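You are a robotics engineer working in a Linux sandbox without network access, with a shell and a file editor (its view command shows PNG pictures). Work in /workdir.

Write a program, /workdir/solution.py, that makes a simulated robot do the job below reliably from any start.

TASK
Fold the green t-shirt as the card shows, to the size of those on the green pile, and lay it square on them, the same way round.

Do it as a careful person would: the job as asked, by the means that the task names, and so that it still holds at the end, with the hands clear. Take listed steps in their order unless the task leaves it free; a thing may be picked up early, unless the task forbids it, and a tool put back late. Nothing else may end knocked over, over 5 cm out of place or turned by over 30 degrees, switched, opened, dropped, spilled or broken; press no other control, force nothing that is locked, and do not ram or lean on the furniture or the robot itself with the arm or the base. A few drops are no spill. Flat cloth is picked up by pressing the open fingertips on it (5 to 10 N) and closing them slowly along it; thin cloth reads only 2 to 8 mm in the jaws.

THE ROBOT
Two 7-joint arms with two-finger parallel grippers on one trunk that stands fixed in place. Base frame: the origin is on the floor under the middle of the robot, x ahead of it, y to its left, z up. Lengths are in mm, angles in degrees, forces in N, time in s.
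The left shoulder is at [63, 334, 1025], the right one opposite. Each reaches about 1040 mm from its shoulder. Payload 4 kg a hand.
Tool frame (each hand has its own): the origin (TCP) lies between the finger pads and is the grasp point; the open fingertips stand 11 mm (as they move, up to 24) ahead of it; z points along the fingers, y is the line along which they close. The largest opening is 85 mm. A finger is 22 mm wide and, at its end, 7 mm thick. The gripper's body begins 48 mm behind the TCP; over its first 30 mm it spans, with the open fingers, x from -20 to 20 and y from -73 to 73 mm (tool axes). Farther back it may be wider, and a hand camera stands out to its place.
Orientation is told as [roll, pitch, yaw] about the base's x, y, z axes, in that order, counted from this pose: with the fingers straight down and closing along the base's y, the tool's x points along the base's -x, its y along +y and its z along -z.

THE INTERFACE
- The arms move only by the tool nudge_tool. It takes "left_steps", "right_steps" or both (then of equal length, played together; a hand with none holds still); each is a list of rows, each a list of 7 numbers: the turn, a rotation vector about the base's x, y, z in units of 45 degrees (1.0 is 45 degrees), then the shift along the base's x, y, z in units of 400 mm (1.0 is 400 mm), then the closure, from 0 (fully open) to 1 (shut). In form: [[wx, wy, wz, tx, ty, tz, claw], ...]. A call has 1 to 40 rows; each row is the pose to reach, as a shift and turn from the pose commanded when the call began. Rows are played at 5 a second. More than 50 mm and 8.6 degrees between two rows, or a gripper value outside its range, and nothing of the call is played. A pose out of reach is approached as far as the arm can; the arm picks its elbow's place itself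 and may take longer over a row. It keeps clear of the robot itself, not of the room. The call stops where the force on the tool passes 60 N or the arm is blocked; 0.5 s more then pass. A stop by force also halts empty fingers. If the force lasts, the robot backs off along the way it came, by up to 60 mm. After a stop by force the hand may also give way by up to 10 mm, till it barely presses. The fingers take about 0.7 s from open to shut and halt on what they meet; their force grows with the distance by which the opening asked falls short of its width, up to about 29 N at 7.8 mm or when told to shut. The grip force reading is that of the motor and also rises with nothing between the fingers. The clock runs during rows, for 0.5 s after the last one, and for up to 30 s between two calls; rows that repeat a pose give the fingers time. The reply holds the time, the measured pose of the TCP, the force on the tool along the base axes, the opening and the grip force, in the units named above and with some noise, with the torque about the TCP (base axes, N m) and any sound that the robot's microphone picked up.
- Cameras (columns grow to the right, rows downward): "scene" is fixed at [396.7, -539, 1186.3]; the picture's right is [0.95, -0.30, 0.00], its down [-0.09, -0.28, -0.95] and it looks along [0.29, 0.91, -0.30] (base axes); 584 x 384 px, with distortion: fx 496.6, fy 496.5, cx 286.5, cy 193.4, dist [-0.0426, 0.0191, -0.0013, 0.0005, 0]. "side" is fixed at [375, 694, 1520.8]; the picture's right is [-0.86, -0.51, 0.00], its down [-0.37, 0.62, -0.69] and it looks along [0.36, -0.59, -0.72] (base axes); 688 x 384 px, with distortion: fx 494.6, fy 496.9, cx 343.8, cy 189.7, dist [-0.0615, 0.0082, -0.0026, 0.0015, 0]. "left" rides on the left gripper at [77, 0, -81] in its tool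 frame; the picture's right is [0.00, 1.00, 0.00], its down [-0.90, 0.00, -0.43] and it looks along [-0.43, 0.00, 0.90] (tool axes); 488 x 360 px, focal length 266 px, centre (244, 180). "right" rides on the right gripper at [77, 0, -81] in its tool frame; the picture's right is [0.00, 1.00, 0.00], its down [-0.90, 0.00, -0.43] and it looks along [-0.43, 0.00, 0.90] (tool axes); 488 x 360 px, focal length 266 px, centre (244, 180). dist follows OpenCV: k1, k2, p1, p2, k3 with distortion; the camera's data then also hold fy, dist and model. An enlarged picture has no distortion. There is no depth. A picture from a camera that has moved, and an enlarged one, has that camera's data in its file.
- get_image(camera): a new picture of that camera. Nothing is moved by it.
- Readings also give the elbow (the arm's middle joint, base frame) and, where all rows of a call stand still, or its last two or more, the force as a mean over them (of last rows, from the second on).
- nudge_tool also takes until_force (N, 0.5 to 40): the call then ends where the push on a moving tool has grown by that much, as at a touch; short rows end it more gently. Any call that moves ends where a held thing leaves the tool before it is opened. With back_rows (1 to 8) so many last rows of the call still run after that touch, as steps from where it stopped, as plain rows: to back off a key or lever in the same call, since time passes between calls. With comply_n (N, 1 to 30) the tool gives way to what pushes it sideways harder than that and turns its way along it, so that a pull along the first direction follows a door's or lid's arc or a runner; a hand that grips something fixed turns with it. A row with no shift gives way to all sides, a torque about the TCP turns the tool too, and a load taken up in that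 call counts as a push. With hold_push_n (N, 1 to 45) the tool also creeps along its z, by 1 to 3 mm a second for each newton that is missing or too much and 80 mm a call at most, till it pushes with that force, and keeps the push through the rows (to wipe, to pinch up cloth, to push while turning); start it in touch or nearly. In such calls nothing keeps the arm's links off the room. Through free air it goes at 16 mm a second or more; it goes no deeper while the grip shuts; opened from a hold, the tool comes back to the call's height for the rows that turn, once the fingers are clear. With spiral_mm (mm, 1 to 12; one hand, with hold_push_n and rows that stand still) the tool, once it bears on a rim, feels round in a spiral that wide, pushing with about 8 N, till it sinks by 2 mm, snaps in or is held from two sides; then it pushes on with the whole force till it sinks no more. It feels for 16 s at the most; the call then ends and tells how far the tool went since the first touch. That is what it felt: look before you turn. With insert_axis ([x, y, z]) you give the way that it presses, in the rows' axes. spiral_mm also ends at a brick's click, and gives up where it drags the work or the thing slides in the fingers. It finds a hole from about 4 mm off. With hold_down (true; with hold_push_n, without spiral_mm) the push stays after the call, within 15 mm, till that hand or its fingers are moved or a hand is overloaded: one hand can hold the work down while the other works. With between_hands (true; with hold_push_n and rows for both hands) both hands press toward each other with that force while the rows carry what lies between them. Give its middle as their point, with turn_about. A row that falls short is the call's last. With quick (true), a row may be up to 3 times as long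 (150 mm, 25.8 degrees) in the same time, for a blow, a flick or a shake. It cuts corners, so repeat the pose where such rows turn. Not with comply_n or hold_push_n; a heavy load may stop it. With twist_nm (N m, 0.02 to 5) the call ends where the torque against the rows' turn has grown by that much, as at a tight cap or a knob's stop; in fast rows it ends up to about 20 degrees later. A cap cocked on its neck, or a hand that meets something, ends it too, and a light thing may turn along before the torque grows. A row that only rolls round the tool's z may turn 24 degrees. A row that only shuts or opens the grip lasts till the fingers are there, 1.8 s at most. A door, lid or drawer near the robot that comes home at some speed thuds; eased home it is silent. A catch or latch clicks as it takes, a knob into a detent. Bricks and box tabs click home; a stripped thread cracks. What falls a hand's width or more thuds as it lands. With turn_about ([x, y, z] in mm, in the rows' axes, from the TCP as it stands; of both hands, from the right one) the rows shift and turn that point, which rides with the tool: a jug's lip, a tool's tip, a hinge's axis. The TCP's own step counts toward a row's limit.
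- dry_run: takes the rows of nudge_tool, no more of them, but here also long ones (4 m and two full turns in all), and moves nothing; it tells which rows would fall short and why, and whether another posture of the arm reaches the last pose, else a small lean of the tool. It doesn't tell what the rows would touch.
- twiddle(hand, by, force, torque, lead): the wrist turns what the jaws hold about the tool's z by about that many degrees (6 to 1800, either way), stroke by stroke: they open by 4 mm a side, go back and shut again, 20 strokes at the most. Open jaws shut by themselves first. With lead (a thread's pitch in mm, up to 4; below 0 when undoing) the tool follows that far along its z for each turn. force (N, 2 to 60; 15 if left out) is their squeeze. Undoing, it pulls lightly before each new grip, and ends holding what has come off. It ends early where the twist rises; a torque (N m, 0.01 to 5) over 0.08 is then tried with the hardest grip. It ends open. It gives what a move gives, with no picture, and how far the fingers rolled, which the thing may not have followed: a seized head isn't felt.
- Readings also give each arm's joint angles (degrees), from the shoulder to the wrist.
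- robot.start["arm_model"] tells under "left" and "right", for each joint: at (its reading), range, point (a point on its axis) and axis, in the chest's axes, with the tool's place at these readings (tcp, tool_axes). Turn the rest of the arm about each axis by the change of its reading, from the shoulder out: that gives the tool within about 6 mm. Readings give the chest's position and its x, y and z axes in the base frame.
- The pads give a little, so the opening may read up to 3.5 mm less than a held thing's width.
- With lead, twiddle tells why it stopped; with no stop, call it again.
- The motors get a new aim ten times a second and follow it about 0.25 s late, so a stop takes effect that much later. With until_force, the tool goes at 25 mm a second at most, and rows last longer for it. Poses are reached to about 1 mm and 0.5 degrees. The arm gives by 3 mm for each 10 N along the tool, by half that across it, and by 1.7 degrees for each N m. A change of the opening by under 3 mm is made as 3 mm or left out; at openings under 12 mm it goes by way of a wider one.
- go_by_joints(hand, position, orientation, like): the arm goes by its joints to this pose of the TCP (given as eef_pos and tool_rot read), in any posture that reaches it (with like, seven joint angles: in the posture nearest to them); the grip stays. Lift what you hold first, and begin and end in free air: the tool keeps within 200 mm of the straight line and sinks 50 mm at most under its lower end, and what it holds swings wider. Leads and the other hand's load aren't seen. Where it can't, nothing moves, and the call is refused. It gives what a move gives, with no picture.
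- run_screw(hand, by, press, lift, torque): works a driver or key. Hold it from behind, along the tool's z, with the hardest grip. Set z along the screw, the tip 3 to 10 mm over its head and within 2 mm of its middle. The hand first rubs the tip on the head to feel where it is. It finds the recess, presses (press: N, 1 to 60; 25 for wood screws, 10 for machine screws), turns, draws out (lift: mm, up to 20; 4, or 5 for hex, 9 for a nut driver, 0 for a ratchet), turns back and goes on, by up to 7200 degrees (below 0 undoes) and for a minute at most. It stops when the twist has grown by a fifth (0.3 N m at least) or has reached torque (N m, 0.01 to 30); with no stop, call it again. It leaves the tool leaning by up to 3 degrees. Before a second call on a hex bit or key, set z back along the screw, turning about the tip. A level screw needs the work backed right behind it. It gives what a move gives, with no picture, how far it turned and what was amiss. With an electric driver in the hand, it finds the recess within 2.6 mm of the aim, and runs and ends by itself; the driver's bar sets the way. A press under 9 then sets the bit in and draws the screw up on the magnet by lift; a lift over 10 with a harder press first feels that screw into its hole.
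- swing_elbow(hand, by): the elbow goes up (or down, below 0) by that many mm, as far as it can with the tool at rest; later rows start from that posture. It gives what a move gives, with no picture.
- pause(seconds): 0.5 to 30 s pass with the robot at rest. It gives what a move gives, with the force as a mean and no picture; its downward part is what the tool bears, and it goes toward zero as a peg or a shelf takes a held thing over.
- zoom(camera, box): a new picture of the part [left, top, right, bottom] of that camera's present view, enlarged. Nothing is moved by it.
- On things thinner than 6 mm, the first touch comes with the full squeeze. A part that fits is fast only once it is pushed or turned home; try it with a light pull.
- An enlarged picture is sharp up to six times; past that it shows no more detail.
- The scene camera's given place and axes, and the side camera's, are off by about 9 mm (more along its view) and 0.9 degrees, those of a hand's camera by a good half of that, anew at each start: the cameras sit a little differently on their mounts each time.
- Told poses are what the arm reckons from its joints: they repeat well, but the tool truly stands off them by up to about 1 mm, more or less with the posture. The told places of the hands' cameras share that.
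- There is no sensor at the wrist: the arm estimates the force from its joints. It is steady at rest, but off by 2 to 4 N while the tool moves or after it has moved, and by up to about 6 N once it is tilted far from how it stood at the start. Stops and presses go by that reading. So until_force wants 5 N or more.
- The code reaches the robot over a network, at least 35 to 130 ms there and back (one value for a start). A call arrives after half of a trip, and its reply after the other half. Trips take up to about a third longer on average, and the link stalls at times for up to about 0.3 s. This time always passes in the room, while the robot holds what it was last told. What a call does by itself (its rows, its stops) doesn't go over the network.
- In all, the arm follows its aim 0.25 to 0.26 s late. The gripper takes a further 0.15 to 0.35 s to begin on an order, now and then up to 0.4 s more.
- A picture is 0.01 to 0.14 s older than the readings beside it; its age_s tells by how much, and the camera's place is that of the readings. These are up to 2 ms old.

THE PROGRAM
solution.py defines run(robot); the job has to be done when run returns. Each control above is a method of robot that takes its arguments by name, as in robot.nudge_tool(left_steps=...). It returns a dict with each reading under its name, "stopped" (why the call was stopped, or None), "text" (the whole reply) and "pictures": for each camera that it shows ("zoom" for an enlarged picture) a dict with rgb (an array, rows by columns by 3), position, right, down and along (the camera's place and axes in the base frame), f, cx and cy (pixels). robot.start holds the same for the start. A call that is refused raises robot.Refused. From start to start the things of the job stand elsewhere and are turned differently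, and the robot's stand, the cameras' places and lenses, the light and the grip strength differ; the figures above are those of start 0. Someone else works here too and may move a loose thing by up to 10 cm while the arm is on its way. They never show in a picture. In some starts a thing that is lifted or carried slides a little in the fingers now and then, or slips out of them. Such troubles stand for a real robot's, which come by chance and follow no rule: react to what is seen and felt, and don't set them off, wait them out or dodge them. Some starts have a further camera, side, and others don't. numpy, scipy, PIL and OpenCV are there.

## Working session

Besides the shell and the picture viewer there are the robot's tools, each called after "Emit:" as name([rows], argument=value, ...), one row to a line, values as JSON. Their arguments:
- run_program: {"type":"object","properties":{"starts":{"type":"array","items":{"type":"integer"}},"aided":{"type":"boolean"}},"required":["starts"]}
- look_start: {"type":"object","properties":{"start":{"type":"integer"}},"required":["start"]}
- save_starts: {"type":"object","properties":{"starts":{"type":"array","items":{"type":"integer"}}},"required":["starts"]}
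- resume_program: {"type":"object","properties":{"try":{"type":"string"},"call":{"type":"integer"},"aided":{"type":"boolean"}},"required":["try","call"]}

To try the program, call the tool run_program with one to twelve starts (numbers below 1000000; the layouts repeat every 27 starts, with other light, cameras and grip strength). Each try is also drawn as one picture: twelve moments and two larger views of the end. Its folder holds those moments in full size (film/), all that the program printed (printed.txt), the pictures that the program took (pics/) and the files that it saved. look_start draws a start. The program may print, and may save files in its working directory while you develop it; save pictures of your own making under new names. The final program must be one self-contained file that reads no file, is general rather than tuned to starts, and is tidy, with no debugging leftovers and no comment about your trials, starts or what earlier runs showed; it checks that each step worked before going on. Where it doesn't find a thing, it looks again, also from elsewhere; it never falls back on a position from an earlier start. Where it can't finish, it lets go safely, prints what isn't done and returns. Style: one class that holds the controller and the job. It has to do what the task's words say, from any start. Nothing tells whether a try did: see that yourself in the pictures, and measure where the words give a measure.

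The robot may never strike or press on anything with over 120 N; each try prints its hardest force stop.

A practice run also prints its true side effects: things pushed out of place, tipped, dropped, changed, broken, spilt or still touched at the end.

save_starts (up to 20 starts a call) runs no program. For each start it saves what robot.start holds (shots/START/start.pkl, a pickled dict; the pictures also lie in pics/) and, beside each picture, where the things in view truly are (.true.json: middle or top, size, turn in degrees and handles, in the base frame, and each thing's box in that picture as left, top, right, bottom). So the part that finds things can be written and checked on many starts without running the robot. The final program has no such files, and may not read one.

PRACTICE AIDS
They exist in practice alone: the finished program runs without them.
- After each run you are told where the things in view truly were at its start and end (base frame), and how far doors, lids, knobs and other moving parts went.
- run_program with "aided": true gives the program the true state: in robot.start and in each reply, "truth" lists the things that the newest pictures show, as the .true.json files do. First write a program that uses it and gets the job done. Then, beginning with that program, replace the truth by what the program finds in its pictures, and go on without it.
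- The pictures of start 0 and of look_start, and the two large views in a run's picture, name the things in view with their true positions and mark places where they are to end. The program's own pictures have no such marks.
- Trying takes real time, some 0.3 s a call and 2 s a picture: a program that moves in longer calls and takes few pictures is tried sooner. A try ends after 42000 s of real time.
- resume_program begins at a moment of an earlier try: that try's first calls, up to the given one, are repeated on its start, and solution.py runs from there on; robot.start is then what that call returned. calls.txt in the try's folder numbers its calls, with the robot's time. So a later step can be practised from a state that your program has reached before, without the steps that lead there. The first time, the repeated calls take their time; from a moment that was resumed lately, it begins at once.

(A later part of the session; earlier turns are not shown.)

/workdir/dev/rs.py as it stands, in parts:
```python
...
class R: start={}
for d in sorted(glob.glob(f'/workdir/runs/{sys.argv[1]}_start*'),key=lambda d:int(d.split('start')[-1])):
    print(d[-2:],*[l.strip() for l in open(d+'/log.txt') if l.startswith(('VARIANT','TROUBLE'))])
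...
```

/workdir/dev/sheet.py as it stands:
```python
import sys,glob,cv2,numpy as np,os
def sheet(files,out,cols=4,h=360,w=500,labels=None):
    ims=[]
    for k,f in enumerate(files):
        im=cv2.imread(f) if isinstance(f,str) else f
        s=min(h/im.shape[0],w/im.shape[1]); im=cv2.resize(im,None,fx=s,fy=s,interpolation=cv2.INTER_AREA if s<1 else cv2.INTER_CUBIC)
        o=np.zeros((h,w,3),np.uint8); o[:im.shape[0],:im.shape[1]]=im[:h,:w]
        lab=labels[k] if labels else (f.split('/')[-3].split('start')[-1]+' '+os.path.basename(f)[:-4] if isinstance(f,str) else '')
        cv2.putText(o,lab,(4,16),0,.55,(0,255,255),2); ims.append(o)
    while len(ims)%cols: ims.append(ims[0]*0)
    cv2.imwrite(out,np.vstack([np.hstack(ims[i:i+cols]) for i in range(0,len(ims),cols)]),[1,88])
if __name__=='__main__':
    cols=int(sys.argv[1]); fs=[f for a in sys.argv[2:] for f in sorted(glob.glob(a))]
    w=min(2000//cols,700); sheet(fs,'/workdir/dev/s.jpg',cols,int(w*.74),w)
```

Emit:
run_program(starts=[63,64,65,66,67,68,69,70,71,72,73,74], aided=false)

```text
start 63: the program ran to its end; ended at 792 s after 284 calls; force stops 0; side effects: none; picture: runs/021_start63/film.png
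truly, at the start (base frame, mm): green t-shirt middle [652.0, 174.0, 766.0], its own corners (two of the hem, then the upper outer ends) [[670.0, 167.0, 741.0], [636.0, 225.0, 741.0], [614.0, 261.0, 745.0], [719.0, 101.0, 741.0]], the middle of its top edge [651.0, 289.0, 741.0], 24% lying open; folded green t-shirt middle [683.0, -143.0, 771.0], turned -72.0 degrees; folded green t-shirt middle [692.0, -132.0, 750.0], turned -75.0 degrees
truly, at the end (base frame, mm): green t-shirt middle [676.0, -146.0, 794.0], its own corners (two of the hem, then the upper outer ends) [[752.0, -60.0, 788.0], [788.0, -163.0, 787.0], [697.0, -104.0, 787.0], [732.0, -165.0, 795.0]], the middle of its top edge [782.0, -112.0, 783.0], 28% lying open; folded green t-shirt middle [683.0, -143.0, 771.0], turned -72.0 degrees; folded green t-shirt middle [692.0, -132.0, 750.0], turned -75.0 degrees
The shirt is now shaken
The shirt is now stretched
The shirt is now spread
The shirt is now spread
The shirt is now narrowed
The shirt is now folded
The shirt is now laid
The shirt is now shaken
The shirt is now stretched
The shirt is now spread
The shirt is now narrowed
The shirt is now folded
The shirt is now laid
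The shirt is now shaken
The shirt is now stretched
The shirt is now shaken
The shirt is now stretched
The shirt is now shaken
The shirt is now stretched
The shirt is now spread
The shirt is now spread
The shirt is now narrowed
The shirt is now folded
The shirt is now laid
The shirt is now done

start 64: the program ran to its end; ended at 673 s after 233 calls; force stops 0; side effects: none; picture: runs/021_start64/film.png
truly, at the start (base frame, mm): green t-shirt middle [652.0, 174.0, 766.0], its own corners (two of the hem, then the upper outer ends) [[670.0, 167.0, 741.0], [636.0, 225.0, 741.0], [614.0, 261.0, 745.0], [719.0, 101.0, 741.0]], the middle of its top edge [652.0, 289.0, 741.0], 24% lying open
truly, at the end (base frame, mm): green t-shirt middle [700.0, -110.0, 795.0], its own corners (two of the hem, then the upper outer ends) [[784.0, -69.0, 792.0], [805.0, -172.0, 790.0], [745.0, -75.0, 790.0], [754.0, -119.0, 805.0]], the middle of its top edge [813.0, -114.0, 783.0], 27% lying open; folded green t-shirt middle [714.0, -120.0, 771.0], turned -97.0 degrees; folded green t-shirt middle [724.0, -124.0, 750.0], turned -100.0 degrees
The shirt is now shaken
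The shirt is now stretched
The shirt is now spread
The shirt is now spread
The shirt is now narrowed
The shirt is now folded
The shirt is now laid
The shirt is now shaken
The shirt is now stretched
The shirt is now spread
The shirt is now narrowed
The shirt is now folded
The shirt is now laid
The shirt is now shaken
The shirt is now stretched
The shirt is now spread
The shirt is now narrowed
The shirt is now folded
The shirt is now laid
The shirt is now done

start 65: the program ran to its end; ended at 268 s after 95 calls; force stops 0; side effects: none; picture: runs/021_start65/film.png
truly, at the start (base frame, mm): green t-shirt middle [652.0, 174.0, 766.0], its own corners (two of the hem, then the upper outer ends) [[670.0, 167.0, 741.0], [636.0, 225.0, 741.0], [614.0, 261.0, 745.0], [719.0, 101.0, 741.0]], the middle of its top edge [651.0, 289.0, 741.0], 24% lying open; folded green t-shirt middle [660.0, -104.0, 771.0], turned -74.0 degrees; folded green t-shirt middle [670.0, -92.0, 750.0], turned -76.0 degrees
truly, at the end (base frame, mm): green t-shirt middle [645.0, -105.0, 793.0], its own corners (two of the hem, then the upper outer ends) [[724.0, -27.0, 788.0], [754.0, -114.0, 791.0], [672.0, -63.0, 793.0], [686.0, -135.0, 800.0]], the middle of its top edge [751.0, -65.0, 784.0], 28% lying open; folded green t-shirt middle [660.0, -104.0, 771.0], turned -74.0 degrees; folded green t-shirt middle [670.0, -92.0, 750.0], turned -76.0 degrees
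The shirt is now shaken
The shirt is now stretched
The shirt is now spread
The shirt is now spread
The shirt is now narrowed
The shirt is now folded
The shirt is now laid
The shirt is now done

start 66: the program ran to its end; ended at 682 s after 215 calls; force stops 0; side effects: none; picture: runs/021_start66/film.png
truly, at the start (base frame, mm): green t-shirt middle [652.0, 174.0, 766.0], its own corners (two of the hem, then the upper outer ends) [[670.0, 167.0, 741.0], [636.0, 225.0, 741.0], [614.0, 261.0, 745.0], [719.0, 101.0, 741.0]], the middle of its top edge [651.0, 289.0, 741.0], 24% lying open; folded green t-shirt middle [677.0, -82.0, 771.0], turned -121.0 degrees; folded green t-shirt middle [685.0, -79.0, 750.0], turned -123.0 degrees
truly, at the end (base frame, mm): green t-shirt middle [669.0, -74.0, 794.0], its own corners (two of the hem, then the upper outer ends) [[767.0, -85.0, 785.0], [727.0, -177.0, 790.0], [721.0, -47.0, 800.0], [708.0, -124.0, 795.0]], the middle of its top edge [770.0, -126.0, 783.0], 27% lying open; folded green t-shirt middle [677.0, -82.0, 771.0], turned -121.0 degrees; folded green t-shirt middle [685.0, -79.0, 750.0], turned -123.0 degrees
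The shirt is now shaken
The shirt is now stretched
The shirt is now shaken
The shirt is now stretched
The shirt is now spread
The shirt is now spread
The shirt is now spread
The shirt is now spread
The shirt is now spread
The shirt is now spread
The shirt is now spread
The shirt is now spread
The shirt is now spread
The shirt is now spread
The shirt is now spread
The shirt is now spread
The shirt is now spread
The shirt is now narrowed
The shirt is now folded
The shirt is now laid
The shirt is now done

start 67: the program ran to its end; ended at 914 s after 328 calls; force stops 0; side effects: none; picture: runs/021_start67/film.png
truly, at the start (base frame, mm): green t-shirt middle [652.0, 174.0, 766.0], its own corners (two of the hem, then the upper outer ends) [[670.0, 167.0, 741.0], [636.0, 225.0, 741.0], [614.0, 261.0, 745.0], [719.0, 101.0, 741.0]], the middle of its top edge [652.0, 289.0, 741.0], 24% lying open
truly, at the end (base frame, mm): green t-shirt middle [733.0, -102.0, 794.0], its own corners (two of the hem, then the upper outer ends) [[825.0, -81.0, 787.0], [808.0, -203.0, 790.0], [786.0, -75.0, 798.0], [769.0, -148.0, 796.0]], the middle of its top edge [849.0, -117.0, 783.0], 29% lying open; folded green t-shirt middle [742.0, -106.0, 771.0], turned -105.0 degrees; folded green t-shirt middle [751.0, -106.0, 750.0], turned -108.0 degrees
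The shirt is now shaken
The shirt is now stretched
The shirt is now spread
The shirt is now spread
The shirt is now narrowed
The shirt is now folded
The shirt is now laid
The shirt is now shaken
The shirt is now shaken
The shirt is now stretched
The shirt is now shaken
The shirt is now stretched
The shirt is now shaken
The shirt is now stretched
The shirt is now spread
The shirt is now shaken
The shirt is now stretched
The shirt is now spread
The shirt is now spread
The shirt is now spread
The shirt is now narrowed
The shirt is now folded
The shirt is now laid
The shirt is now shaken
The shirt is now stretched
The shirt is now spread
The shirt is now narrowed
The shirt is now folded
The shirt is now laid
The shirt is now done

start 68: the program ran to its end; ended at 452 s after 164 calls; force stops 0; side effects: none; picture: runs/021_start68/film.png
truly, at the start (base frame, mm): green t-shirt middle [652.0, 174.0, 766.0], its own corners (two of the hem, then the upper outer ends) [[670.0, 167.0, 741.0], [636.0, 225.0, 741.0], [614.0, 261.0, 745.0], [719.0, 101.0, 741.0]], the middle of its top edge [651.0, 289.0, 741.0], 24% lying open; folded green t-shirt middle [645.0, -141.0, 771.0], turned -94.0 degrees; folded green t-shirt middle [655.0, -142.0, 750.0], turned -96.0 degrees
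truly, at the end (base frame, mm): green t-shirt middle [634.0, -139.0, 794.0], its own corners (two of the hem, then the upper outer ends) [[732.0, -111.0, 794.0], [734.0, -186.0, 791.0], [657.0, -96.0, 790.0], [677.0, -188.0, 797.0]], the middle of its top edge [747.0, -138.0, 786.0], 27% lying open; folded green t-shirt middle [645.0, -141.0, 771.0], turned -94.0 degrees; folded green t-shirt middle [655.0, -142.0, 750.0], turned -96.0 degrees
The shirt is now shaken
The shirt is now stretched
The shirt is now spread
The shirt is now spread
The shirt is now narrowed
The shirt is now folded
The shirt is now laid
The shirt is now shaken
The shirt is now stretched
The shirt is now spread
The shirt is now narrowed
The shirt is now folded
The shirt is now laid
The shirt is now done

start 69: the program ran to its end; ended at 321 s after 114 calls; force stops 0; side effects: none; picture: runs/021_start69/film.png
truly, at the start (base frame, mm): green t-shirt middle [652.0, 174.0, 766.0], its own corners (two of the hem, then the upper outer ends) [[670.0, 167.0, 741.0], [636.0, 225.0, 741.0], [614.0, 261.0, 745.0], [719.0, 101.0, 741.0]], the middle of its top edge [651.0, 289.0, 741.0], 24% lying open; folded green t-shirt middle [721.0, -68.0, 771.0], turned -107.0 degrees; folded green t-shirt middle [730.0, -66.0, 750.0], turned -110.0 degrees
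truly, at the end (base frame, mm): green t-shirt middle [716.0, -71.0, 795.0], its own corners (two of the hem, then the upper outer ends) [[828.0, -47.0, 783.0], [785.0, -162.0, 792.0], [759.0, -35.0, 790.0], [750.0, -129.0, 806.0]], the middle of its top edge [822.0, -109.0, 783.0], 28% lying open; folded green t-shirt middle [721.0, -68.0, 771.0], turned -107.0 degrees; folded green t-shirt middle [731.0, -66.0, 750.0], turned -110.0 degrees
The shirt is now shaken
The shirt is now stretched
The shirt is now spread
The shirt is now spread
The shirt is now spread
The shirt is now spread
The shirt is now narrowed
The shirt is now folded
The shirt is now laid
The shirt is now done

start 70: the program ran to its end; ended at 458 s after 166 calls; force stops 0; side effects: none; picture: runs/021_start70/film.png
truly, at the start (base frame, mm): green t-shirt middle [652.0, 174.0, 766.0], its own corners (two of the hem, then the upper outer ends) [[670.0, 167.0, 741.0], [636.0, 225.0, 741.0], [614.0, 261.0, 745.0], [719.0, 101.0, 741.0]], the middle of its top edge [652.0, 289.0, 741.0], 24% lying open
truly, at the end (base frame, mm): green t-shirt middle [669.0, -125.0, 794.0], its own corners (two of the hem, then the upper outer ends) [[735.0, -50.0, 786.0], [788.0, -110.0, 790.0], [674.0, -76.0, 793.0], [725.0, -142.0, 801.0]], the middle of its top edge [764.0, -58.0, 783.0], 27% lying open; folded green t-shirt middle [682.0, -117.0, 771.0], turned -57.0 degrees; folded green t-shirt middle [687.0, -112.0, 750.0], turned -59.0 degrees
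The shirt is now shaken
The shirt is now stretched
The shirt is now spread
The shirt is now spread
The shirt is now narrowed
The shirt is now folded
The shirt is now laid
The shirt is now shaken
The shirt is now stretched
The shirt is now spread
The shirt is now narrowed
The shirt is now folded
The shirt is now laid
The shirt is now done

start 71: the program ran to its end; ended at 939 s after 312 calls; force stops 0; side effects: none; picture: runs/021_start71/film.png
truly, at the start (base frame, mm): green t-shirt middle [652.0, 174.0, 766.0], its own corners (two of the hem, then the upper outer ends) [[670.0, 167.0, 741.0], [636.0, 225.0, 741.0], [614.0, 261.0, 745.0], [719.0, 101.0, 741.0]], the middle of its top edge [651.0, 289.0, 741.0], 24% lying open; folded green t-shirt middle [688.0, -96.0, 771.0], turned -76.0 degrees; folded green t-shirt middle [698.0, -83.0, 750.0], turned -79.0 degrees
truly, at the end (base frame, mm): green t-shirt middle [681.0, -101.0, 797.0], its own corners (two of the hem, then the upper outer ends) [[774.0, -32.0, 787.0], [789.0, -142.0, 786.0], [696.0, -71.0, 789.0], [739.0, -137.0, 813.0]], the middle of its top edge [788.0, -71.0, 783.0], 27% lying open; folded green t-shirt middle [688.0, -95.0, 771.0], turned -76.0 degrees; folded green t-shirt middle [698.0, -83.0, 750.0], turned -79.0 degrees
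The shirt is now shaken
The shirt is now stretched
The shirt is now spread
The shirt is now spread
The shirt is now narrowed
The shirt is now shaken
The shirt is now stretched
The shirt is now shaken
The shirt is now stretched
The shirt is now spread
The shirt is now narrowed
The shirt is now folded
The shirt is now laid
The shirt is now shaken
The shirt is now stretched
The shirt is now shaken
The shirt is now stretched
The shirt is now shaken
The shirt is now stretched
The shirt is now shaken
The shirt is now stretched
The shirt is now shaken
The shirt is now stretched
The shirt is now spread
The shirt is now narrowed
The shirt is now folded
The shirt is now laid
The shirt is now done

start 72: the program ran to its end; ended at 719 s after 238 calls; force stops 0; side effects: none; picture: runs/021_start72/film.png
truly, at the start (base frame, mm): green t-shirt middle [652.0, 174.0, 766.0], its own corners (two of the hem, then the upper outer ends) [[670.0, 167.0, 741.0], [636.0, 225.0, 741.0], [614.0, 261.0, 745.0], [719.0, 101.0, 741.0]], the middle of its top edge [651.0, 289.0, 741.0], 24% lying open; folded green t-shirt middle [729.0, -95.0, 771.0], turned -88.0 degrees; folded green t-shirt middle [739.0, -90.0, 750.0], turned -91.0 degrees
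truly, at the end (base frame, mm): green t-shirt middle [714.0, -92.0, 795.0], its own corners (two of the hem, then the upper outer ends) [[812.0, -61.0, 786.0], [825.0, -155.0, 792.0], [728.0, -47.0, 791.0], [764.0, -120.0, 796.0]], the middle of its top edge [824.0, -80.0, 788.0], 27% lying open; folded green t-shirt middle [729.0, -94.0, 771.0], turned -88.0 degrees; folded green t-shirt middle [739.0, -90.0, 750.0], turned -91.0 degrees
The shirt is now shaken
The shirt is now stretched
The shirt is now spread
The shirt is now spread
The shirt is now spread
The shirt is now spread
The shirt is now spread
The shirt is now spread
The shirt is now spread
The shirt is now spread
The shirt is now narrowed
The shirt is now folded
The shirt is now laid
The shirt is now shaken
The shirt is now stretched
The shirt is now spread
The shirt is now spread
The shirt is now spread
The shirt is now narrowed
The shirt is now folded
The shirt is now laid
The shirt is now done

start 73: the program ran to its end; ended at 1010 s after 356 calls; force stops 0; side effects: none; picture: runs/021_start73/film.png
truly, at the start (base frame, mm): green t-shirt middle [652.0, 174.0, 766.0], its own corners (two of the hem, then the upper outer ends) [[670.0, 167.0, 741.0], [636.0, 225.0, 741.0], [614.0, 261.0, 745.0], [719.0, 101.0, 741.0]], the middle of its top edge [651.0, 289.0, 741.0], 24% lying open; folded green t-shirt middle [659.0, -124.0, 771.0], turned -96.0 degrees; folded green t-shirt middle [669.0, -126.0, 750.0], turned -98.0 degrees
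truly, at the end (base frame, mm): green t-shirt middle [653.0, -121.0, 794.0], its own corners (two of the hem, then the upper outer ends) [[765.0, -71.0, 795.0], [744.0, -187.0, 789.0], [690.0, -79.0, 793.0], [695.0, -154.0, 794.0]], the middle of its top edge [764.0, -145.0, 784.0], 28% lying open; folded green t-shirt middle [659.0, -124.0, 771.0], turned -96.0 degrees; folded green t-shirt middle [669.0, -126.0, 750.0], turned -98.0 degrees
The shirt is now shaken
The shirt is now stretched
The shirt is now spread
The shirt is now spread
The shirt is now narrowed
The shirt is now folded
The shirt is now laid
The shirt is now shaken
The shirt is now stretched
The shirt is now spread
The shirt is now spread
The shirt is now spread
The shirt is now spread
The shirt is now spread
The shirt is now narrowed
The shirt is now folded
The shirt is now laid
The shirt is now shaken
The shirt is now stretched
The shirt is now spread
The shirt is now narrowed
The shirt is now folded
The shirt is now laid
The shirt is now shaken
The shirt is now stretched
The shirt is now spread
The shirt is now spread
The shirt is now spread
The shirt is now narrowed
The shirt is now folded
The shirt is now laid
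The shirt is now done

start 74: the program ran to its end; ended at 454 s after 164 calls; force stops 0; side effects: none; picture: runs/021_start74/film.png
truly, at the start (base frame, mm): green t-shirt middle [652.0, 174.0, 766.0], its own corners (two of the hem, then the upper outer ends) [[670.0, 167.0, 741.0], [636.0, 225.0, 741.0], [614.0, 261.0, 745.0], [719.0, 101.0, 741.0]], the middle of its top edge [652.0, 289.0, 741.0], 24% lying open; folded green t-shirt middle [719.0, -115.0, 771.0], turned -73.0 degrees; folded green t-shirt middle [728.0, -104.0, 750.0], turned -75.0 degrees
truly, at the end (base frame, mm): green t-shirt middle [709.0, -122.0, 796.0], its own corners (two of the hem, then the upper outer ends) [[797.0, -40.0, 790.0], [818.0, -142.0, 786.0], [729.0, -82.0, 787.0], [748.0, -148.0, 805.0]], the middle of its top edge [820.0, -94.0, 783.0], 27% lying open; folded green t-shirt middle [719.0, -115.0, 771.0], turned -73.0 degrees; folded green t-shirt middle [728.0, -104.0, 750.0], turned -75.0 degrees
The shirt is now shaken
The shirt is now stretched
The shirt is now spread
The shirt is now spread
The shirt is now narrowed
The shirt is now folded
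The shirt is now laid
The shirt is now shaken
The shirt is now stretched
The shirt is now spread
The shirt is now narrowed
The shirt is now folded
The shirt is now laid
The shirt is now done
```

```bash
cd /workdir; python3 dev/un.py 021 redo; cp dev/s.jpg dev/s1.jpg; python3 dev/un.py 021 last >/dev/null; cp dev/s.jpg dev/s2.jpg
```

```text
63 121 redo {'top': 10, 'foot': 0, 'left': 6, 'right': 15, 'turn': 6, 'neck_a': 12, 'neck_s': 19, 'ratio': 99}
63 200 redo {'top': 9, 'foot': 0, 'left': 14, 'right': 3, 'turn': 0, 'neck_a': 12, 'neck_s': 4, 'ratio': 96}
63 330 last {'top': 4, 'foot': 2, 'left': 7, 'right': 14, 'turn': 4, 'neck_a': 8, 'neck_s': 4, 'ratio': 93}
64 122 redo {'top': -3, 'foot': 10, 'left': 16, 'right': 7, 'turn': 6, 'neck_a': -8, 'neck_s': 25, 'ratio': 95}
64 201 redo {'top': 0, 'foot': 3, 'left': 11, 'right': 20, 'turn': 0, 'neck_a': 4, 'neck_s': -7, 'ratio': 91}
64 276 last {'top': 3, 'foot': 12, 'left': 22, 'right': -1, 'turn': 4, 'neck_a': -2, 'neck_s': 14, 'ratio': 94}
65 123 last {'top': 2, 'foot': 7, 'left': 10, 'right': 6, 'turn': 2, 'neck_a': -1, 'neck_s': 7, 'ratio': 99}
66 257 last {'top': 8, 'foot': 7, 'left': 18, 'right': 2, 'turn': 4, 'neck_a': 9, 'neck_s': 9, 'ratio': 93}
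67 122 redo {'top': 10, 'foot': 1, 'left': 9, 'right': 10, 'turn': 2, 'neck_a': 10, 'neck_s': 5, 'ratio': 105}
67 304 redo {'top': 5, 'foot': 0, 'left': 15, 'right': 17, 'turn': -4, 'neck_a': 4, 'neck_s': -11, 'ratio': 95}
67 377 last {'top': 10, 'foot': 2, 'left': 14, 'right': 7, 'turn': 0, 'neck_a': 12, 'neck_s': 5, 'ratio': 98}
68 122 redo {'top': -1, 'foot': 1, 'left': 9, 'right': 2, 'turn': -2, 'neck_a': -1, 'neck_s': -11, 'ratio': 94}
68 200 last {'top': 4, 'foot': 2, 'left': 9, 'right': 3, 'turn': 2, 'neck_a': 7, 'neck_s': 7, 'ratio': 103}
69 143 last {'top': 6, 'foot': -1, 'left': 2, 'right': 15, 'turn': -2, 'neck_a': 16, 'neck_s': -13, 'ratio': 93}
70 121 redo {'top': -4, 'foot': 5, 'left': 13, 'right': 7, 'turn': 2, 'neck_a': 2, 'neck_s': -7, 'ratio': 98}
70 202 last {'top': 5, 'foot': 7, 'left': 4, 'right': 4, 'turn': 0, 'neck_a': 3, 'neck_s': 3, 'ratio': 94}
71 188 redo {'top': 8, 'foot': 0, 'left': 1, 'right': 18, 'turn': 2, 'neck_a': 23, 'neck_s': 1, 'ratio': 92}
71 361 last {'top': 1, 'foot': 5, 'left': 2, 'right': 5, 'turn': 0, 'neck_a': 8, 'neck_s': 0, 'ratio': 99}
72 186 redo {'top': 14, 'foot': 5, 'left': 19, 'right': 3, 'turn': 2, 'neck_a': 8, 'neck_s': 12, 'ratio': 101}
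72 280 last {'top': -1, 'foot': 7, 'left': 11, 'right': 2, 'turn': 2, 'neck_a': -5, 'neck_s': 8, 'ratio': 99}
73 122 redo {'top': 4, 'foot': 2, 'left': -1, 'right': 20, 'turn': -2, 'neck_a': 8, 'neck_s': -11, 'ratio': 98}
73 241 redo {'top': 2, 'foot': 5, 'left': 16, 'right': 9, 'turn': 2, 'neck_a': 5, 'neck_s': 4, 'ratio': 93}
73 317 redo {'top': -5, 'foot': 6, 'left': 17, 'right': 10, 'turn': 0, 'neck_a': 8, 'neck_s': -5, 'ratio': 90}
73 406 last {'top': 6, 'foot': 2, 'left': 10, 'right': 10, 'turn': -2, 'neck_a': 9, 'neck_s': -10, 'ratio': 96}
74 121 redo {'top': -2, 'foot': 4, 'left': 11, 'right': 13, 'turn': -2, 'neck_a': -7, 'neck_s': -2, 'ratio': 98}
74 200 last {'top': 3, 'foot': 7, 'left': 2, 'right': 13, 'turn': -2, 'neck_a': 7, 'neck_s': -10, 'ratio': 103}
```

View /workdir/dev/s2.jpg

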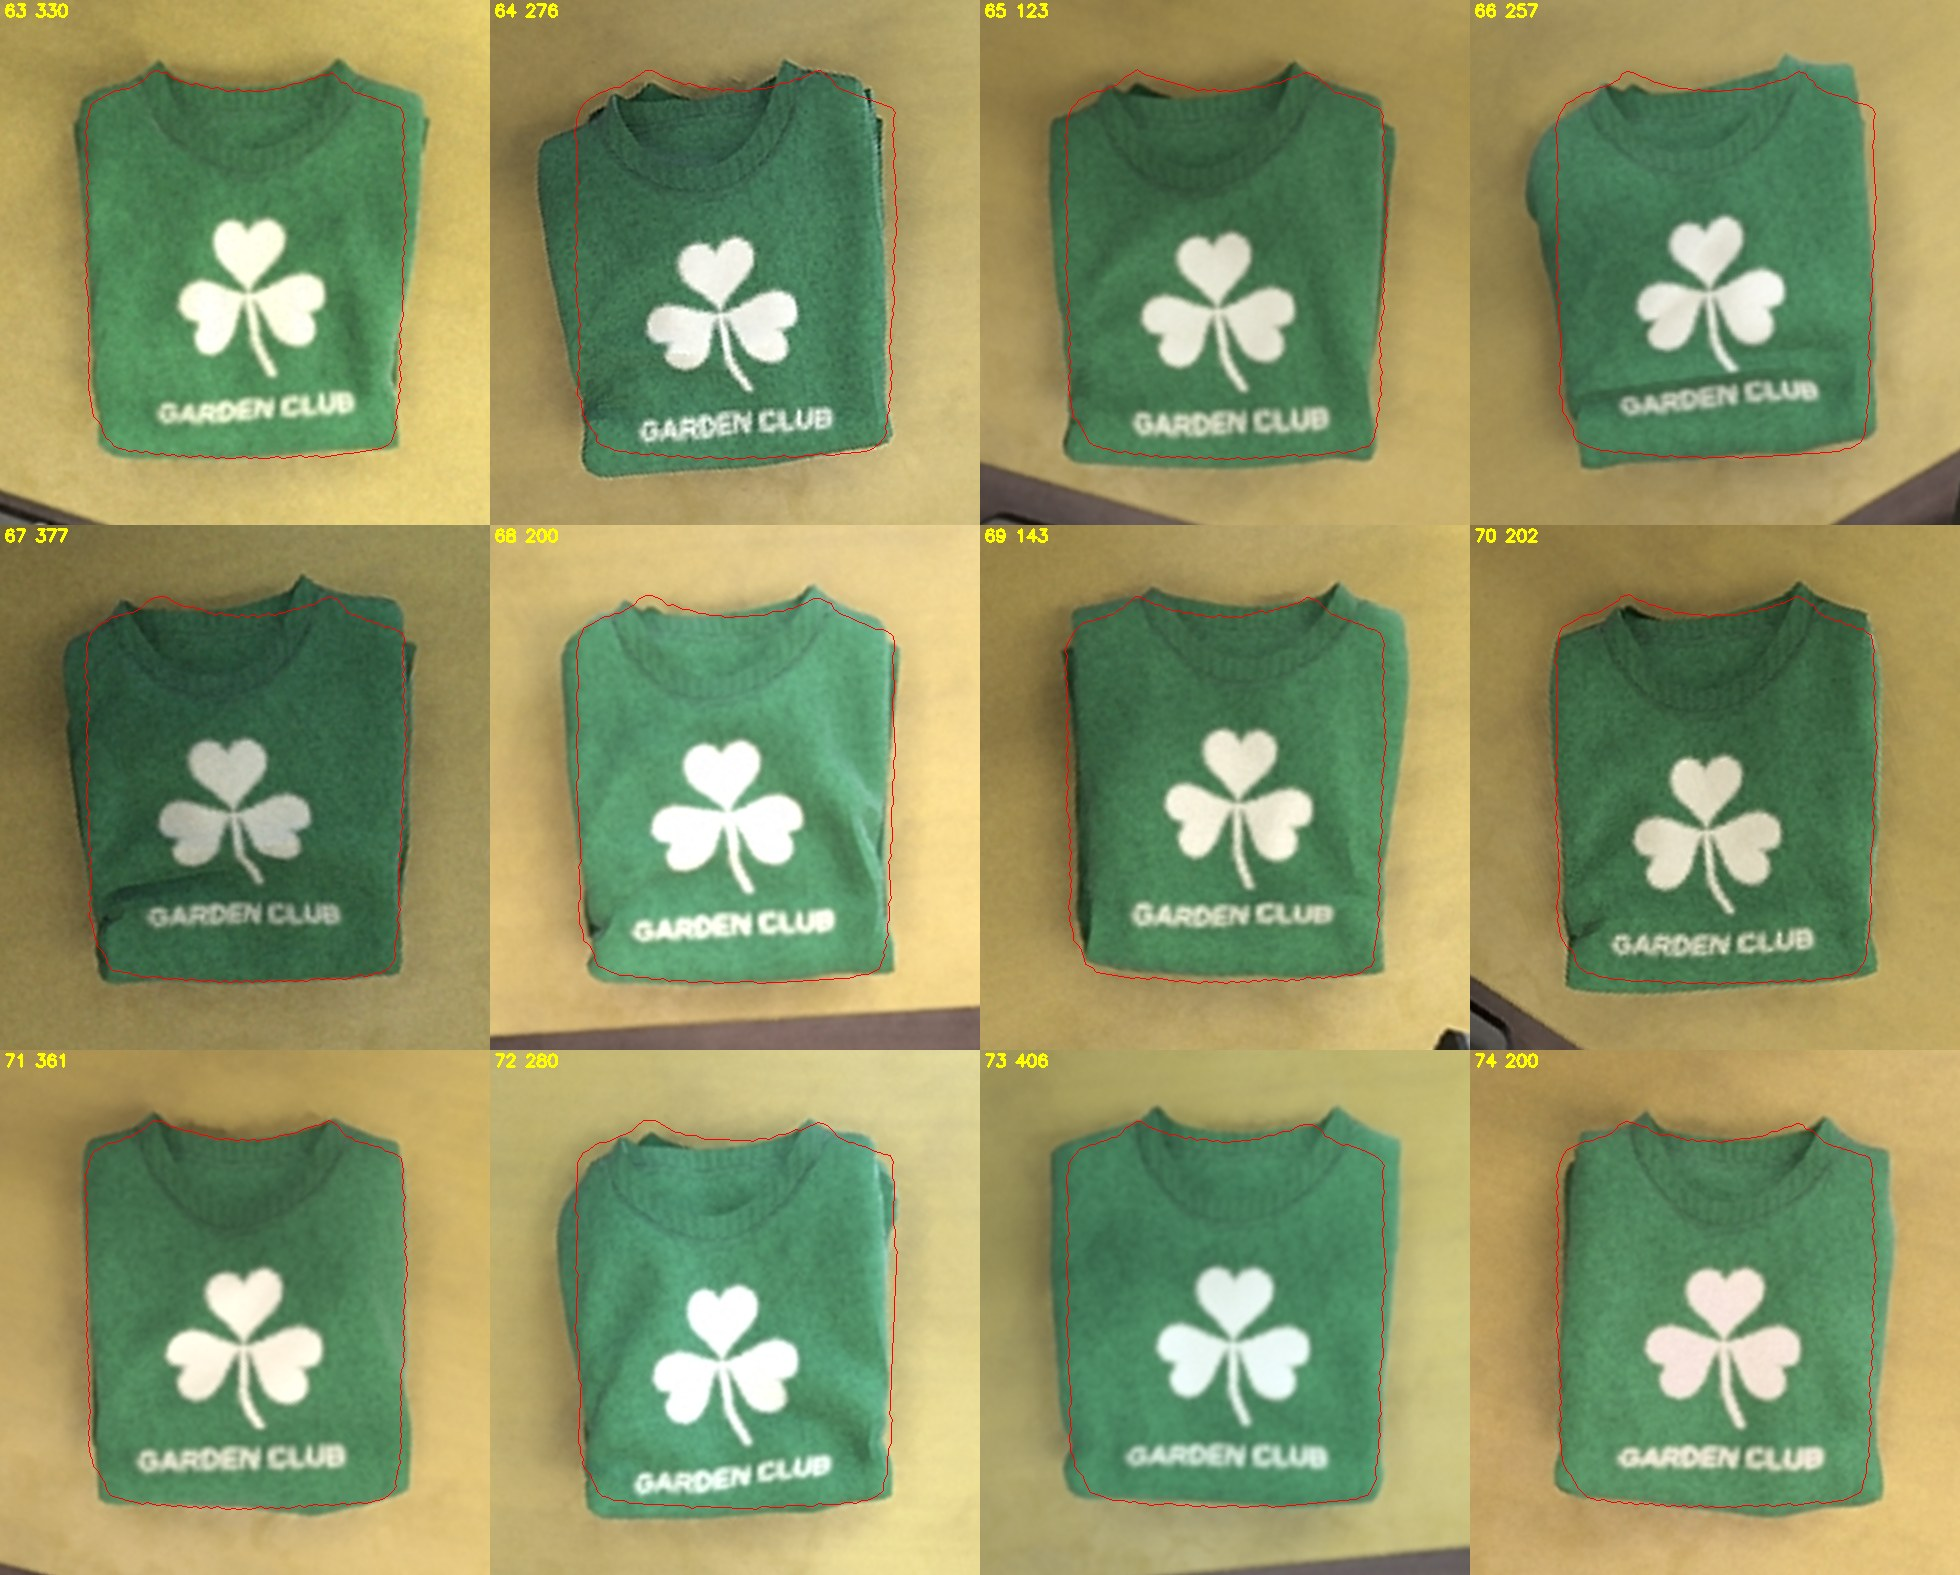

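View /workdir/dev/s1.jpg

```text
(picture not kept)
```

```bash
cd /workdir; cat dev/upack.py; cat dev/useq.py; ls runs/021_start71/film; python3 -c "
from PIL import Image
print(Image.open('/workdir/runs/021_start71/film.png').size)"
```

```text
# strip, packet and result side by side for each lay
from useq import *
ims=[];labs=[]; ks=sys.argv[2].split(',')
for k in ks:
    s,P=load_run(f'/workdir/runs/{sys.argv[1]}_start{k}')
    for L in laid(s,P):
        i=[q is L for q in P].index(True); al=[q for q in P[:i] if q['kind']=='all']
        pk=al[-1]; st=[q for q in al if 60000<survey(s,q,8)['area']<85000][-1]
        b=s.measure(survey(s,st,8),unit(78)); c=s.measure(survey(s,pk,15),unit(78)); m=measures(s,L)
        Q=(b['outline']-b['middle'])@np.column_stack([b['axis'],b['across']]); N=b['normals']@np.column_stack([b['axis'],b['across']])
        w=[[round(np.median(Q[(N[:,1]*sg>.7)&(abs(Q[:,0]-a)<35),1])) for sg in(1,-1)] for a in(140,0,-170)]
        print(k,L['name'],f"strip ax {bearing(b['axis']):.1f} L{b['length']:.0f} {w} packet ax {bearing(c['axis']):.1f} {c['width']:.0f}x{c['length']:.0f} out {c['out']:.0f}",{a:round(v) for a,v in m.items()})
        ims+=[ortho(st,8,b['middle'],bearing(b['axis']),(225,120),450/330)[0],ortho(pk,18,c['middle'],bearing(c['axis']),(135,125),270/330)[0],ortho(L,56,s.pile['middle'],bearing(s.pile['axis']),(135,125),270/330)[0][:,::-1]]
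rows=[np.hstack([cv2.resize(i,(i.shape[1],330)) for i in ims[j:j+3]]) for j in range(0,len(ims),3)]
sheet(rows,'s.jpg',2,400,960,['']*len(rows))
# useq.py RUN k,k : survey sequence of unaided runs with the program's measures
from un import *
def survey(s,p,h):
    f=s.garments(p,h,cv2.dilate(s.pile['mask'],disc(14))>0); return f[0] if f else None
if __name__=='__main__':
    ims=[];labs=[]
    for k in sys.argv[2].split(','):
        d=f'/workdir/runs/{sys.argv[1]}_start{k}'; s,P=load_run(d); print('start',k,'edge',s.edge,'room',[s.room(y,30) for y in(150,300,450,550,650)])
        lo,hi=(map(int,sys.argv[3:5]) if len(sys.argv)>3 else (0,99))
        for p in [p for p in P if p['kind']=='all'][lo:hi]:
            g=survey(s,p,4); sd=s.find_side(g); f=s.far_fold(g,sd)
            print(' ',p['name'],round(g['area']),len(g['print']),{a:round(float(sd[a]),2) for a in PATTERN},sd['origin'].round(),round(bearing(sd['axes'][:,1])),f and (f[0].round(),round(f[1])))
            im,px=ortho(p,5,(720,440),0,(290,370),740/400); ims.append(im); labs.append(k+' '+p['name'])
    sheet(ims,'/workdir/dev/s.jpg',5,ims[0].shape[0],400,labs)
00_0s.png
01_30s.png
02_81s.png
03_112s.png
04_154s.png
05_220s.png
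06_287s.png
07_407s.png
08_510s.png
09_640s.png
10_884s.png
11_939s.png
(1280, 1000)
```

View /workdir/runs/021_start71/film.png

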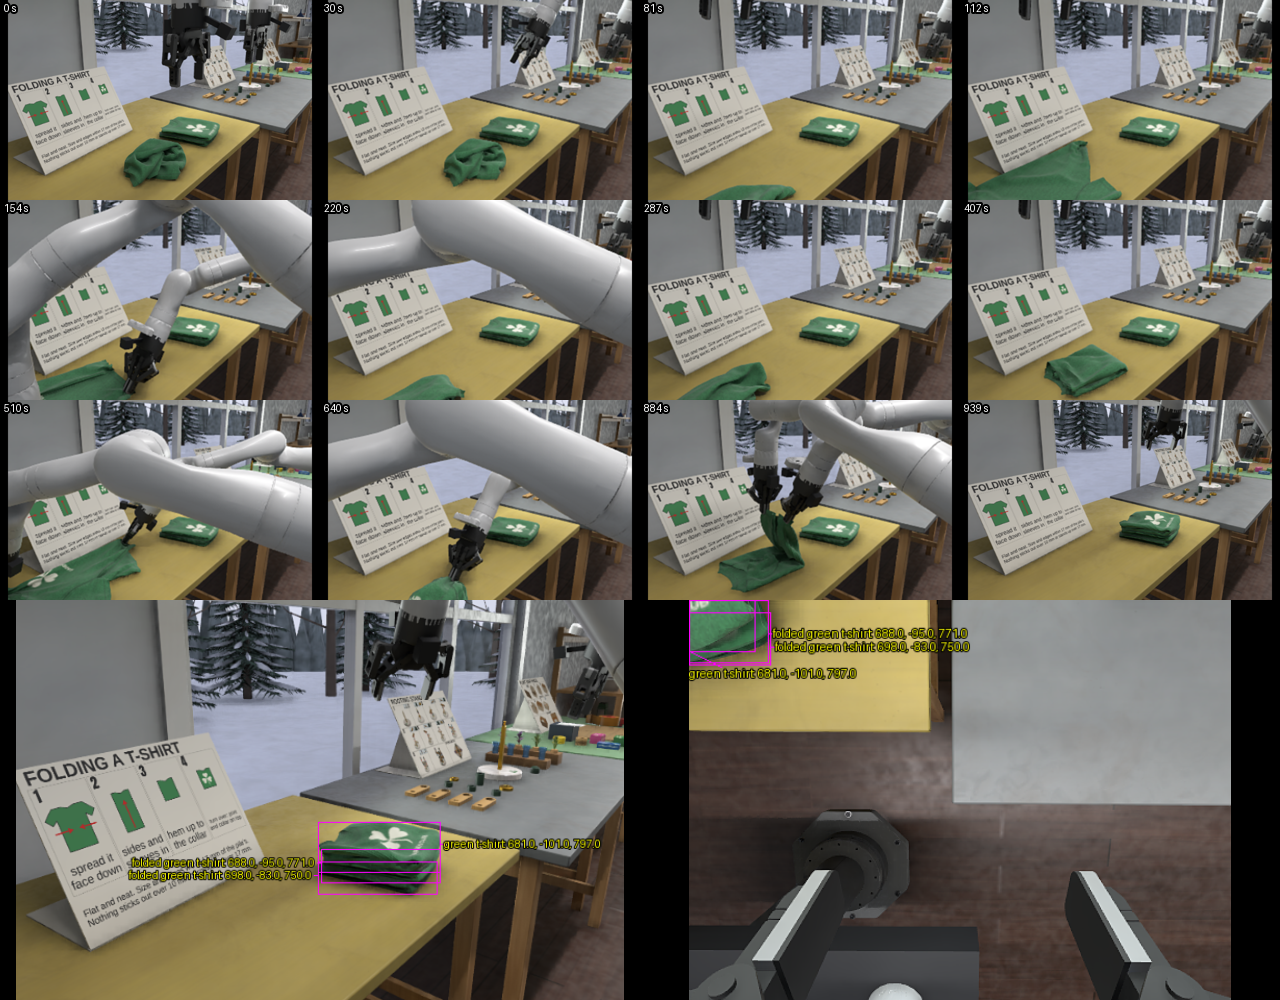

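```bash
cd /workdir/dev; cat > uside.py <<'E'
# uside.py RUN : the pile in the last film frame of each try
import sys,glob,cv2,numpy as np
ims=[]
for d in sorted(glob.glob(f'/workdir/runs/{sys.argv[1]}_start*'),key=lambda d:int(d.split('start')[-1])):
    im=cv2.imread(sorted(glob.glob(d+'/film/*.png'))[-1]); f=im.astype(float)+6
    g=(np.log(f[...,1]/f[...,2])>.35)&(f[...,1]>f[...,0]*1.05); g=cv2.morphologyEx(g.astype(np.uint8),cv2.MORPH_CLOSE,np.ones((7,7)))
    g=cv2.morphologyEx(g,cv2.MORPH_OPEN,np.ones((7,7)))
    n,l,st,c=cv2.connectedComponentsWithStats(g); i=1+np.argmax(st[1:,4]); x,y=c[i]; w=max(st[i,2]*.68,st[i,3]*.9)
    M=np.array([[240/w,0,240-x*240/w],[0,240/w,170-y*240/w]]); o=cv2.warpAffine(im,M,(480,340),flags=cv2.INTER_CUBIC)
    cv2.putText(o,d.split('start')[-1],(5,22),0,.8,(0,255,255),2); ims.append(o)
while len(ims)%4: ims.append(0*ims[0])
cv2.imwrite('/workdir/dev/a.jpg',np.vstack([np.hstack(ims[i:i+4]) for i in range(0,len(ims),4)]))
E
python3 uside.py 021; sed -i "s/f and (f\[0\].round(),round(f\[1\]))/f and (f['off'].round(),round(f['bow']))/" useq.py; python3 upack.py 021 63,64,65,66,67,68,69,70,71,72,73,74
```

```text
63 121 strip ax 78.0 L431 [[91, -88], [89, -90], [88, -84]] packet ax 78.4 179x219 out 4 {'top': 10, 'foot': 0, 'left': 6, 'right': 15, 'turn': 6, 'neck_a': 12, 'neck_s': 19, 'ratio': 99}
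63 200 strip ax 78.6 L429 [[90, -87], [86, -87], [83, -80]] packet ax 81.3 174x223 out 3 {'top': 9, 'foot': 0, 'left': 14, 'right': 3, 'turn': 0, 'neck_a': 12, 'neck_s': 4, 'ratio': 96}
63 330 strip ax 78.6 L431 [[91, -89], [88, -88], [85, -83]] packet ax 80.3 177x218 out 5 {'top': 4, 'foot': 2, 'left': 7, 'right': 14, 'turn': 4, 'neck_a': 8, 'neck_s': 4, 'ratio': 93}
64 122 strip ax 79.6 L438 [[92, -89], [89, -91], [84, -80]] packet ax 82.2 180x224 out 2 {'top': -3, 'foot': 10, 'left': 16, 'right': 7, 'turn': 6, 'neck_a': -8, 'neck_s': 25, 'ratio': 95}
64 201 strip ax 77.1 L431 [[94, -89], [90, -93], [88, -82]] packet ax 79.5 181x219 out 6 {'top': 0, 'foot': 3, 'left': 11, 'right': 20, 'turn': 0, 'neck_a': 4, 'neck_s': -7, 'ratio': 91}
64 276 strip ax 79.0 L434 [[93, -90], [89, -92], [85, -80]] packet ax 81.2 180x225 out 2 {'top': 3, 'foot': 12, 'left': 22, 'right': -1, 'turn': 4, 'neck_a': -2, 'neck_s': 14, 'ratio': 94}
65 123 strip ax 79.2 L433 [[92, -92], [89, -89], [85, -84]] packet ax 81.2 180x214 out 2 {'top': 2, 'foot': 7, 'left': 10, 'right': 6, 'turn': 2, 'neck_a': -1, 'neck_s': 7, 'ratio': 99}
66 257 strip ax 79.2 L429 [[90, -87], [87, -88], [82, -77]] packet ax 81.7 177x221 out 5 {'top': 8, 'foot': 7, 'left': 18, 'right': 2, 'turn': 4, 'neck_a': 9, 'neck_s': 9, 'ratio': 93}
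67 122 strip ax 77.6 L429 [[94, -87], [86, -86], [82, -76]] packet ax 79.9 178x215 out 2 {'top': 10, 'foot': 1, 'left': 9, 'right': 10, 'turn': 2, 'neck_a': 10, 'neck_s': 5, 'ratio': 105}
67 304 strip ax 80.6 L429 [[90, -91], [90, -91], [89, -88]] packet ax 82.9 184x217 out 4 {'top': 5, 'foot': 0, 'left': 15, 'right': 17, 'turn': -4, 'neck_a': 4, 'neck_s': -11, 'ratio': 95}
67 377 strip ax 79.8 L424 [[91, -86], [90, -92], [87, -84]] packet ax 81.4 181x220 out 4 {'top': 10, 'foot': 2, 'left': 14, 'right': 7, 'turn': 0, 'neck_a': 12, 'neck_s': 5, 'ratio': 98}
68 122 strip ax 78.5 L428 [[91, -89], [88, -88], [85, -82]] packet ax 80.4 176x216 out 4 {'top': -1, 'foot': 1, 'left': 9, 'right': 2, 'turn': -2, 'neck_a': -1, 'neck_s': -11, 'ratio': 94}
68 200 strip ax 76.9 L432 [[91, -86], [87, -89], [83, -78]] packet ax 79.4 174x216 out 4 {'top': 4, 'foot': 2, 'left': 9, 'right': 3, 'turn': 2, 'neck_a': 7, 'neck_s': 7, 'ratio': 103}
69 143 strip ax 78.9 L432 [[86, -87], [86, -81], [86, -82]] packet ax 81.6 179x222 out 3 {'top': 6, 'foot': -1, 'left': 2, 'right': 15, 'turn': -2, 'neck_a': 16, 'neck_s': -13, 'ratio': 93}
70 121 strip ax 78.1 L433 [[93, -92], [90, -91], [89, -87]] packet ax 78.8 185x216 out 3 {'top': -4, 'foot': 5, 'left': 13, 'right': 7, 'turn': 2, 'neck_a': 2, 'neck_s': -7, 'ratio': 98}
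70 202 strip ax 79.9 L431 [[92, -89], [88, -88], [81, -77]] packet ax 81.3 179x220 out 2 {'top': 5, 'foot': 7, 'left': 4, 'right': 4, 'turn': 0, 'neck_a': 3, 'neck_s': 3, 'ratio': 94}
71 188 strip ax 78.8 L416 [[96, -93], [95, -97], [89, -84]] packet ax 81.5 185x219 out 3 {'top': 8, 'foot': 0, 'left': 1, 'right': 18, 'turn': 2, 'neck_a': 23, 'neck_s': 1, 'ratio': 92}
71 361 strip ax 80.1 L427 [[92, -92], [89, -90], [82, -82]] packet ax 80.8 182x218 out 2 {'top': 1, 'foot': 5, 'left': 2, 'right': 5, 'turn': 0, 'neck_a': 8, 'neck_s': 0, 'ratio': 99}
72 186 strip ax 80.2 L431 [[95, -91], [88, -88], [81, -75]] packet ax 79.4 181x218 out 5 {'top': 14, 'foot': 5, 'left': 19, 'right': 3, 'turn': 2, 'neck_a': 8, 'neck_s': 12, 'ratio': 101}
72 280 strip ax 79.4 L435 [[90, -86], [88, -90], [85, -79]] packet ax 82.7 177x221 out 2 {'top': -1, 'foot': 7, 'left': 11, 'right': 2, 'turn': 2, 'neck_a': -5, 'neck_s': 8, 'ratio': 99}
73 122 strip ax 79.0 L427 [[92, -91], [90, -90], [83, -77]] packet ax 80.9 182x216 out 3 {'top': 4, 'foot': 2, 'left': -1, 'right': 20, 'turn': -2, 'neck_a': 8, 'neck_s': -11, 'ratio': 98}
73 241 strip ax 80.0 L430 [[93, -92], [90, -90], [86, -83]] packet ax 81.7 182x220 out 3 {'top': 2, 'foot': 5, 'left': 16, 'right': 9, 'turn': 2, 'neck_a': 5, 'neck_s': 4, 'ratio': 93}
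73 317 strip ax 77.5 L423 [[94, -90], [89, -92], [87, -81]] packet ax 78.3 179x219 out 2 {'top': -5, 'foot': 6, 'left': 17, 'right': 10, 'turn': 0, 'neck_a': 8, 'neck_s': -5, 'ratio': 90}
73 406 strip ax 80.2 L430 [[92, -91], [91, -91], [88, -86]] packet ax 80.7 185x217 out 3 {'top': 6, 'foot': 2, 'left': 10, 'right': 10, 'turn': -2, 'neck_a': 9, 'neck_s': -10, 'ratio': 96}
74 121 strip ax 79.5 L433 [[92, -91], [87, -86], [83, -80]] packet ax 80.9 180x218 out 3 {'top': -2, 'foot': 4, 'left': 11, 'right': 13, 'turn': -2, 'neck_a': -7, 'neck_s': -2, 'ratio': 98}
74 200 strip ax 79.8 L432 [[93, -89], [91, -93], [85, -83]] packet ax 79.8 182x218 out 3 {'top': 3, 'foot': 7, 'left': 2, 'right': 13, 'turn': -2, 'neck_a': 7, 'neck_s': -10, 'ratio': 103}
```

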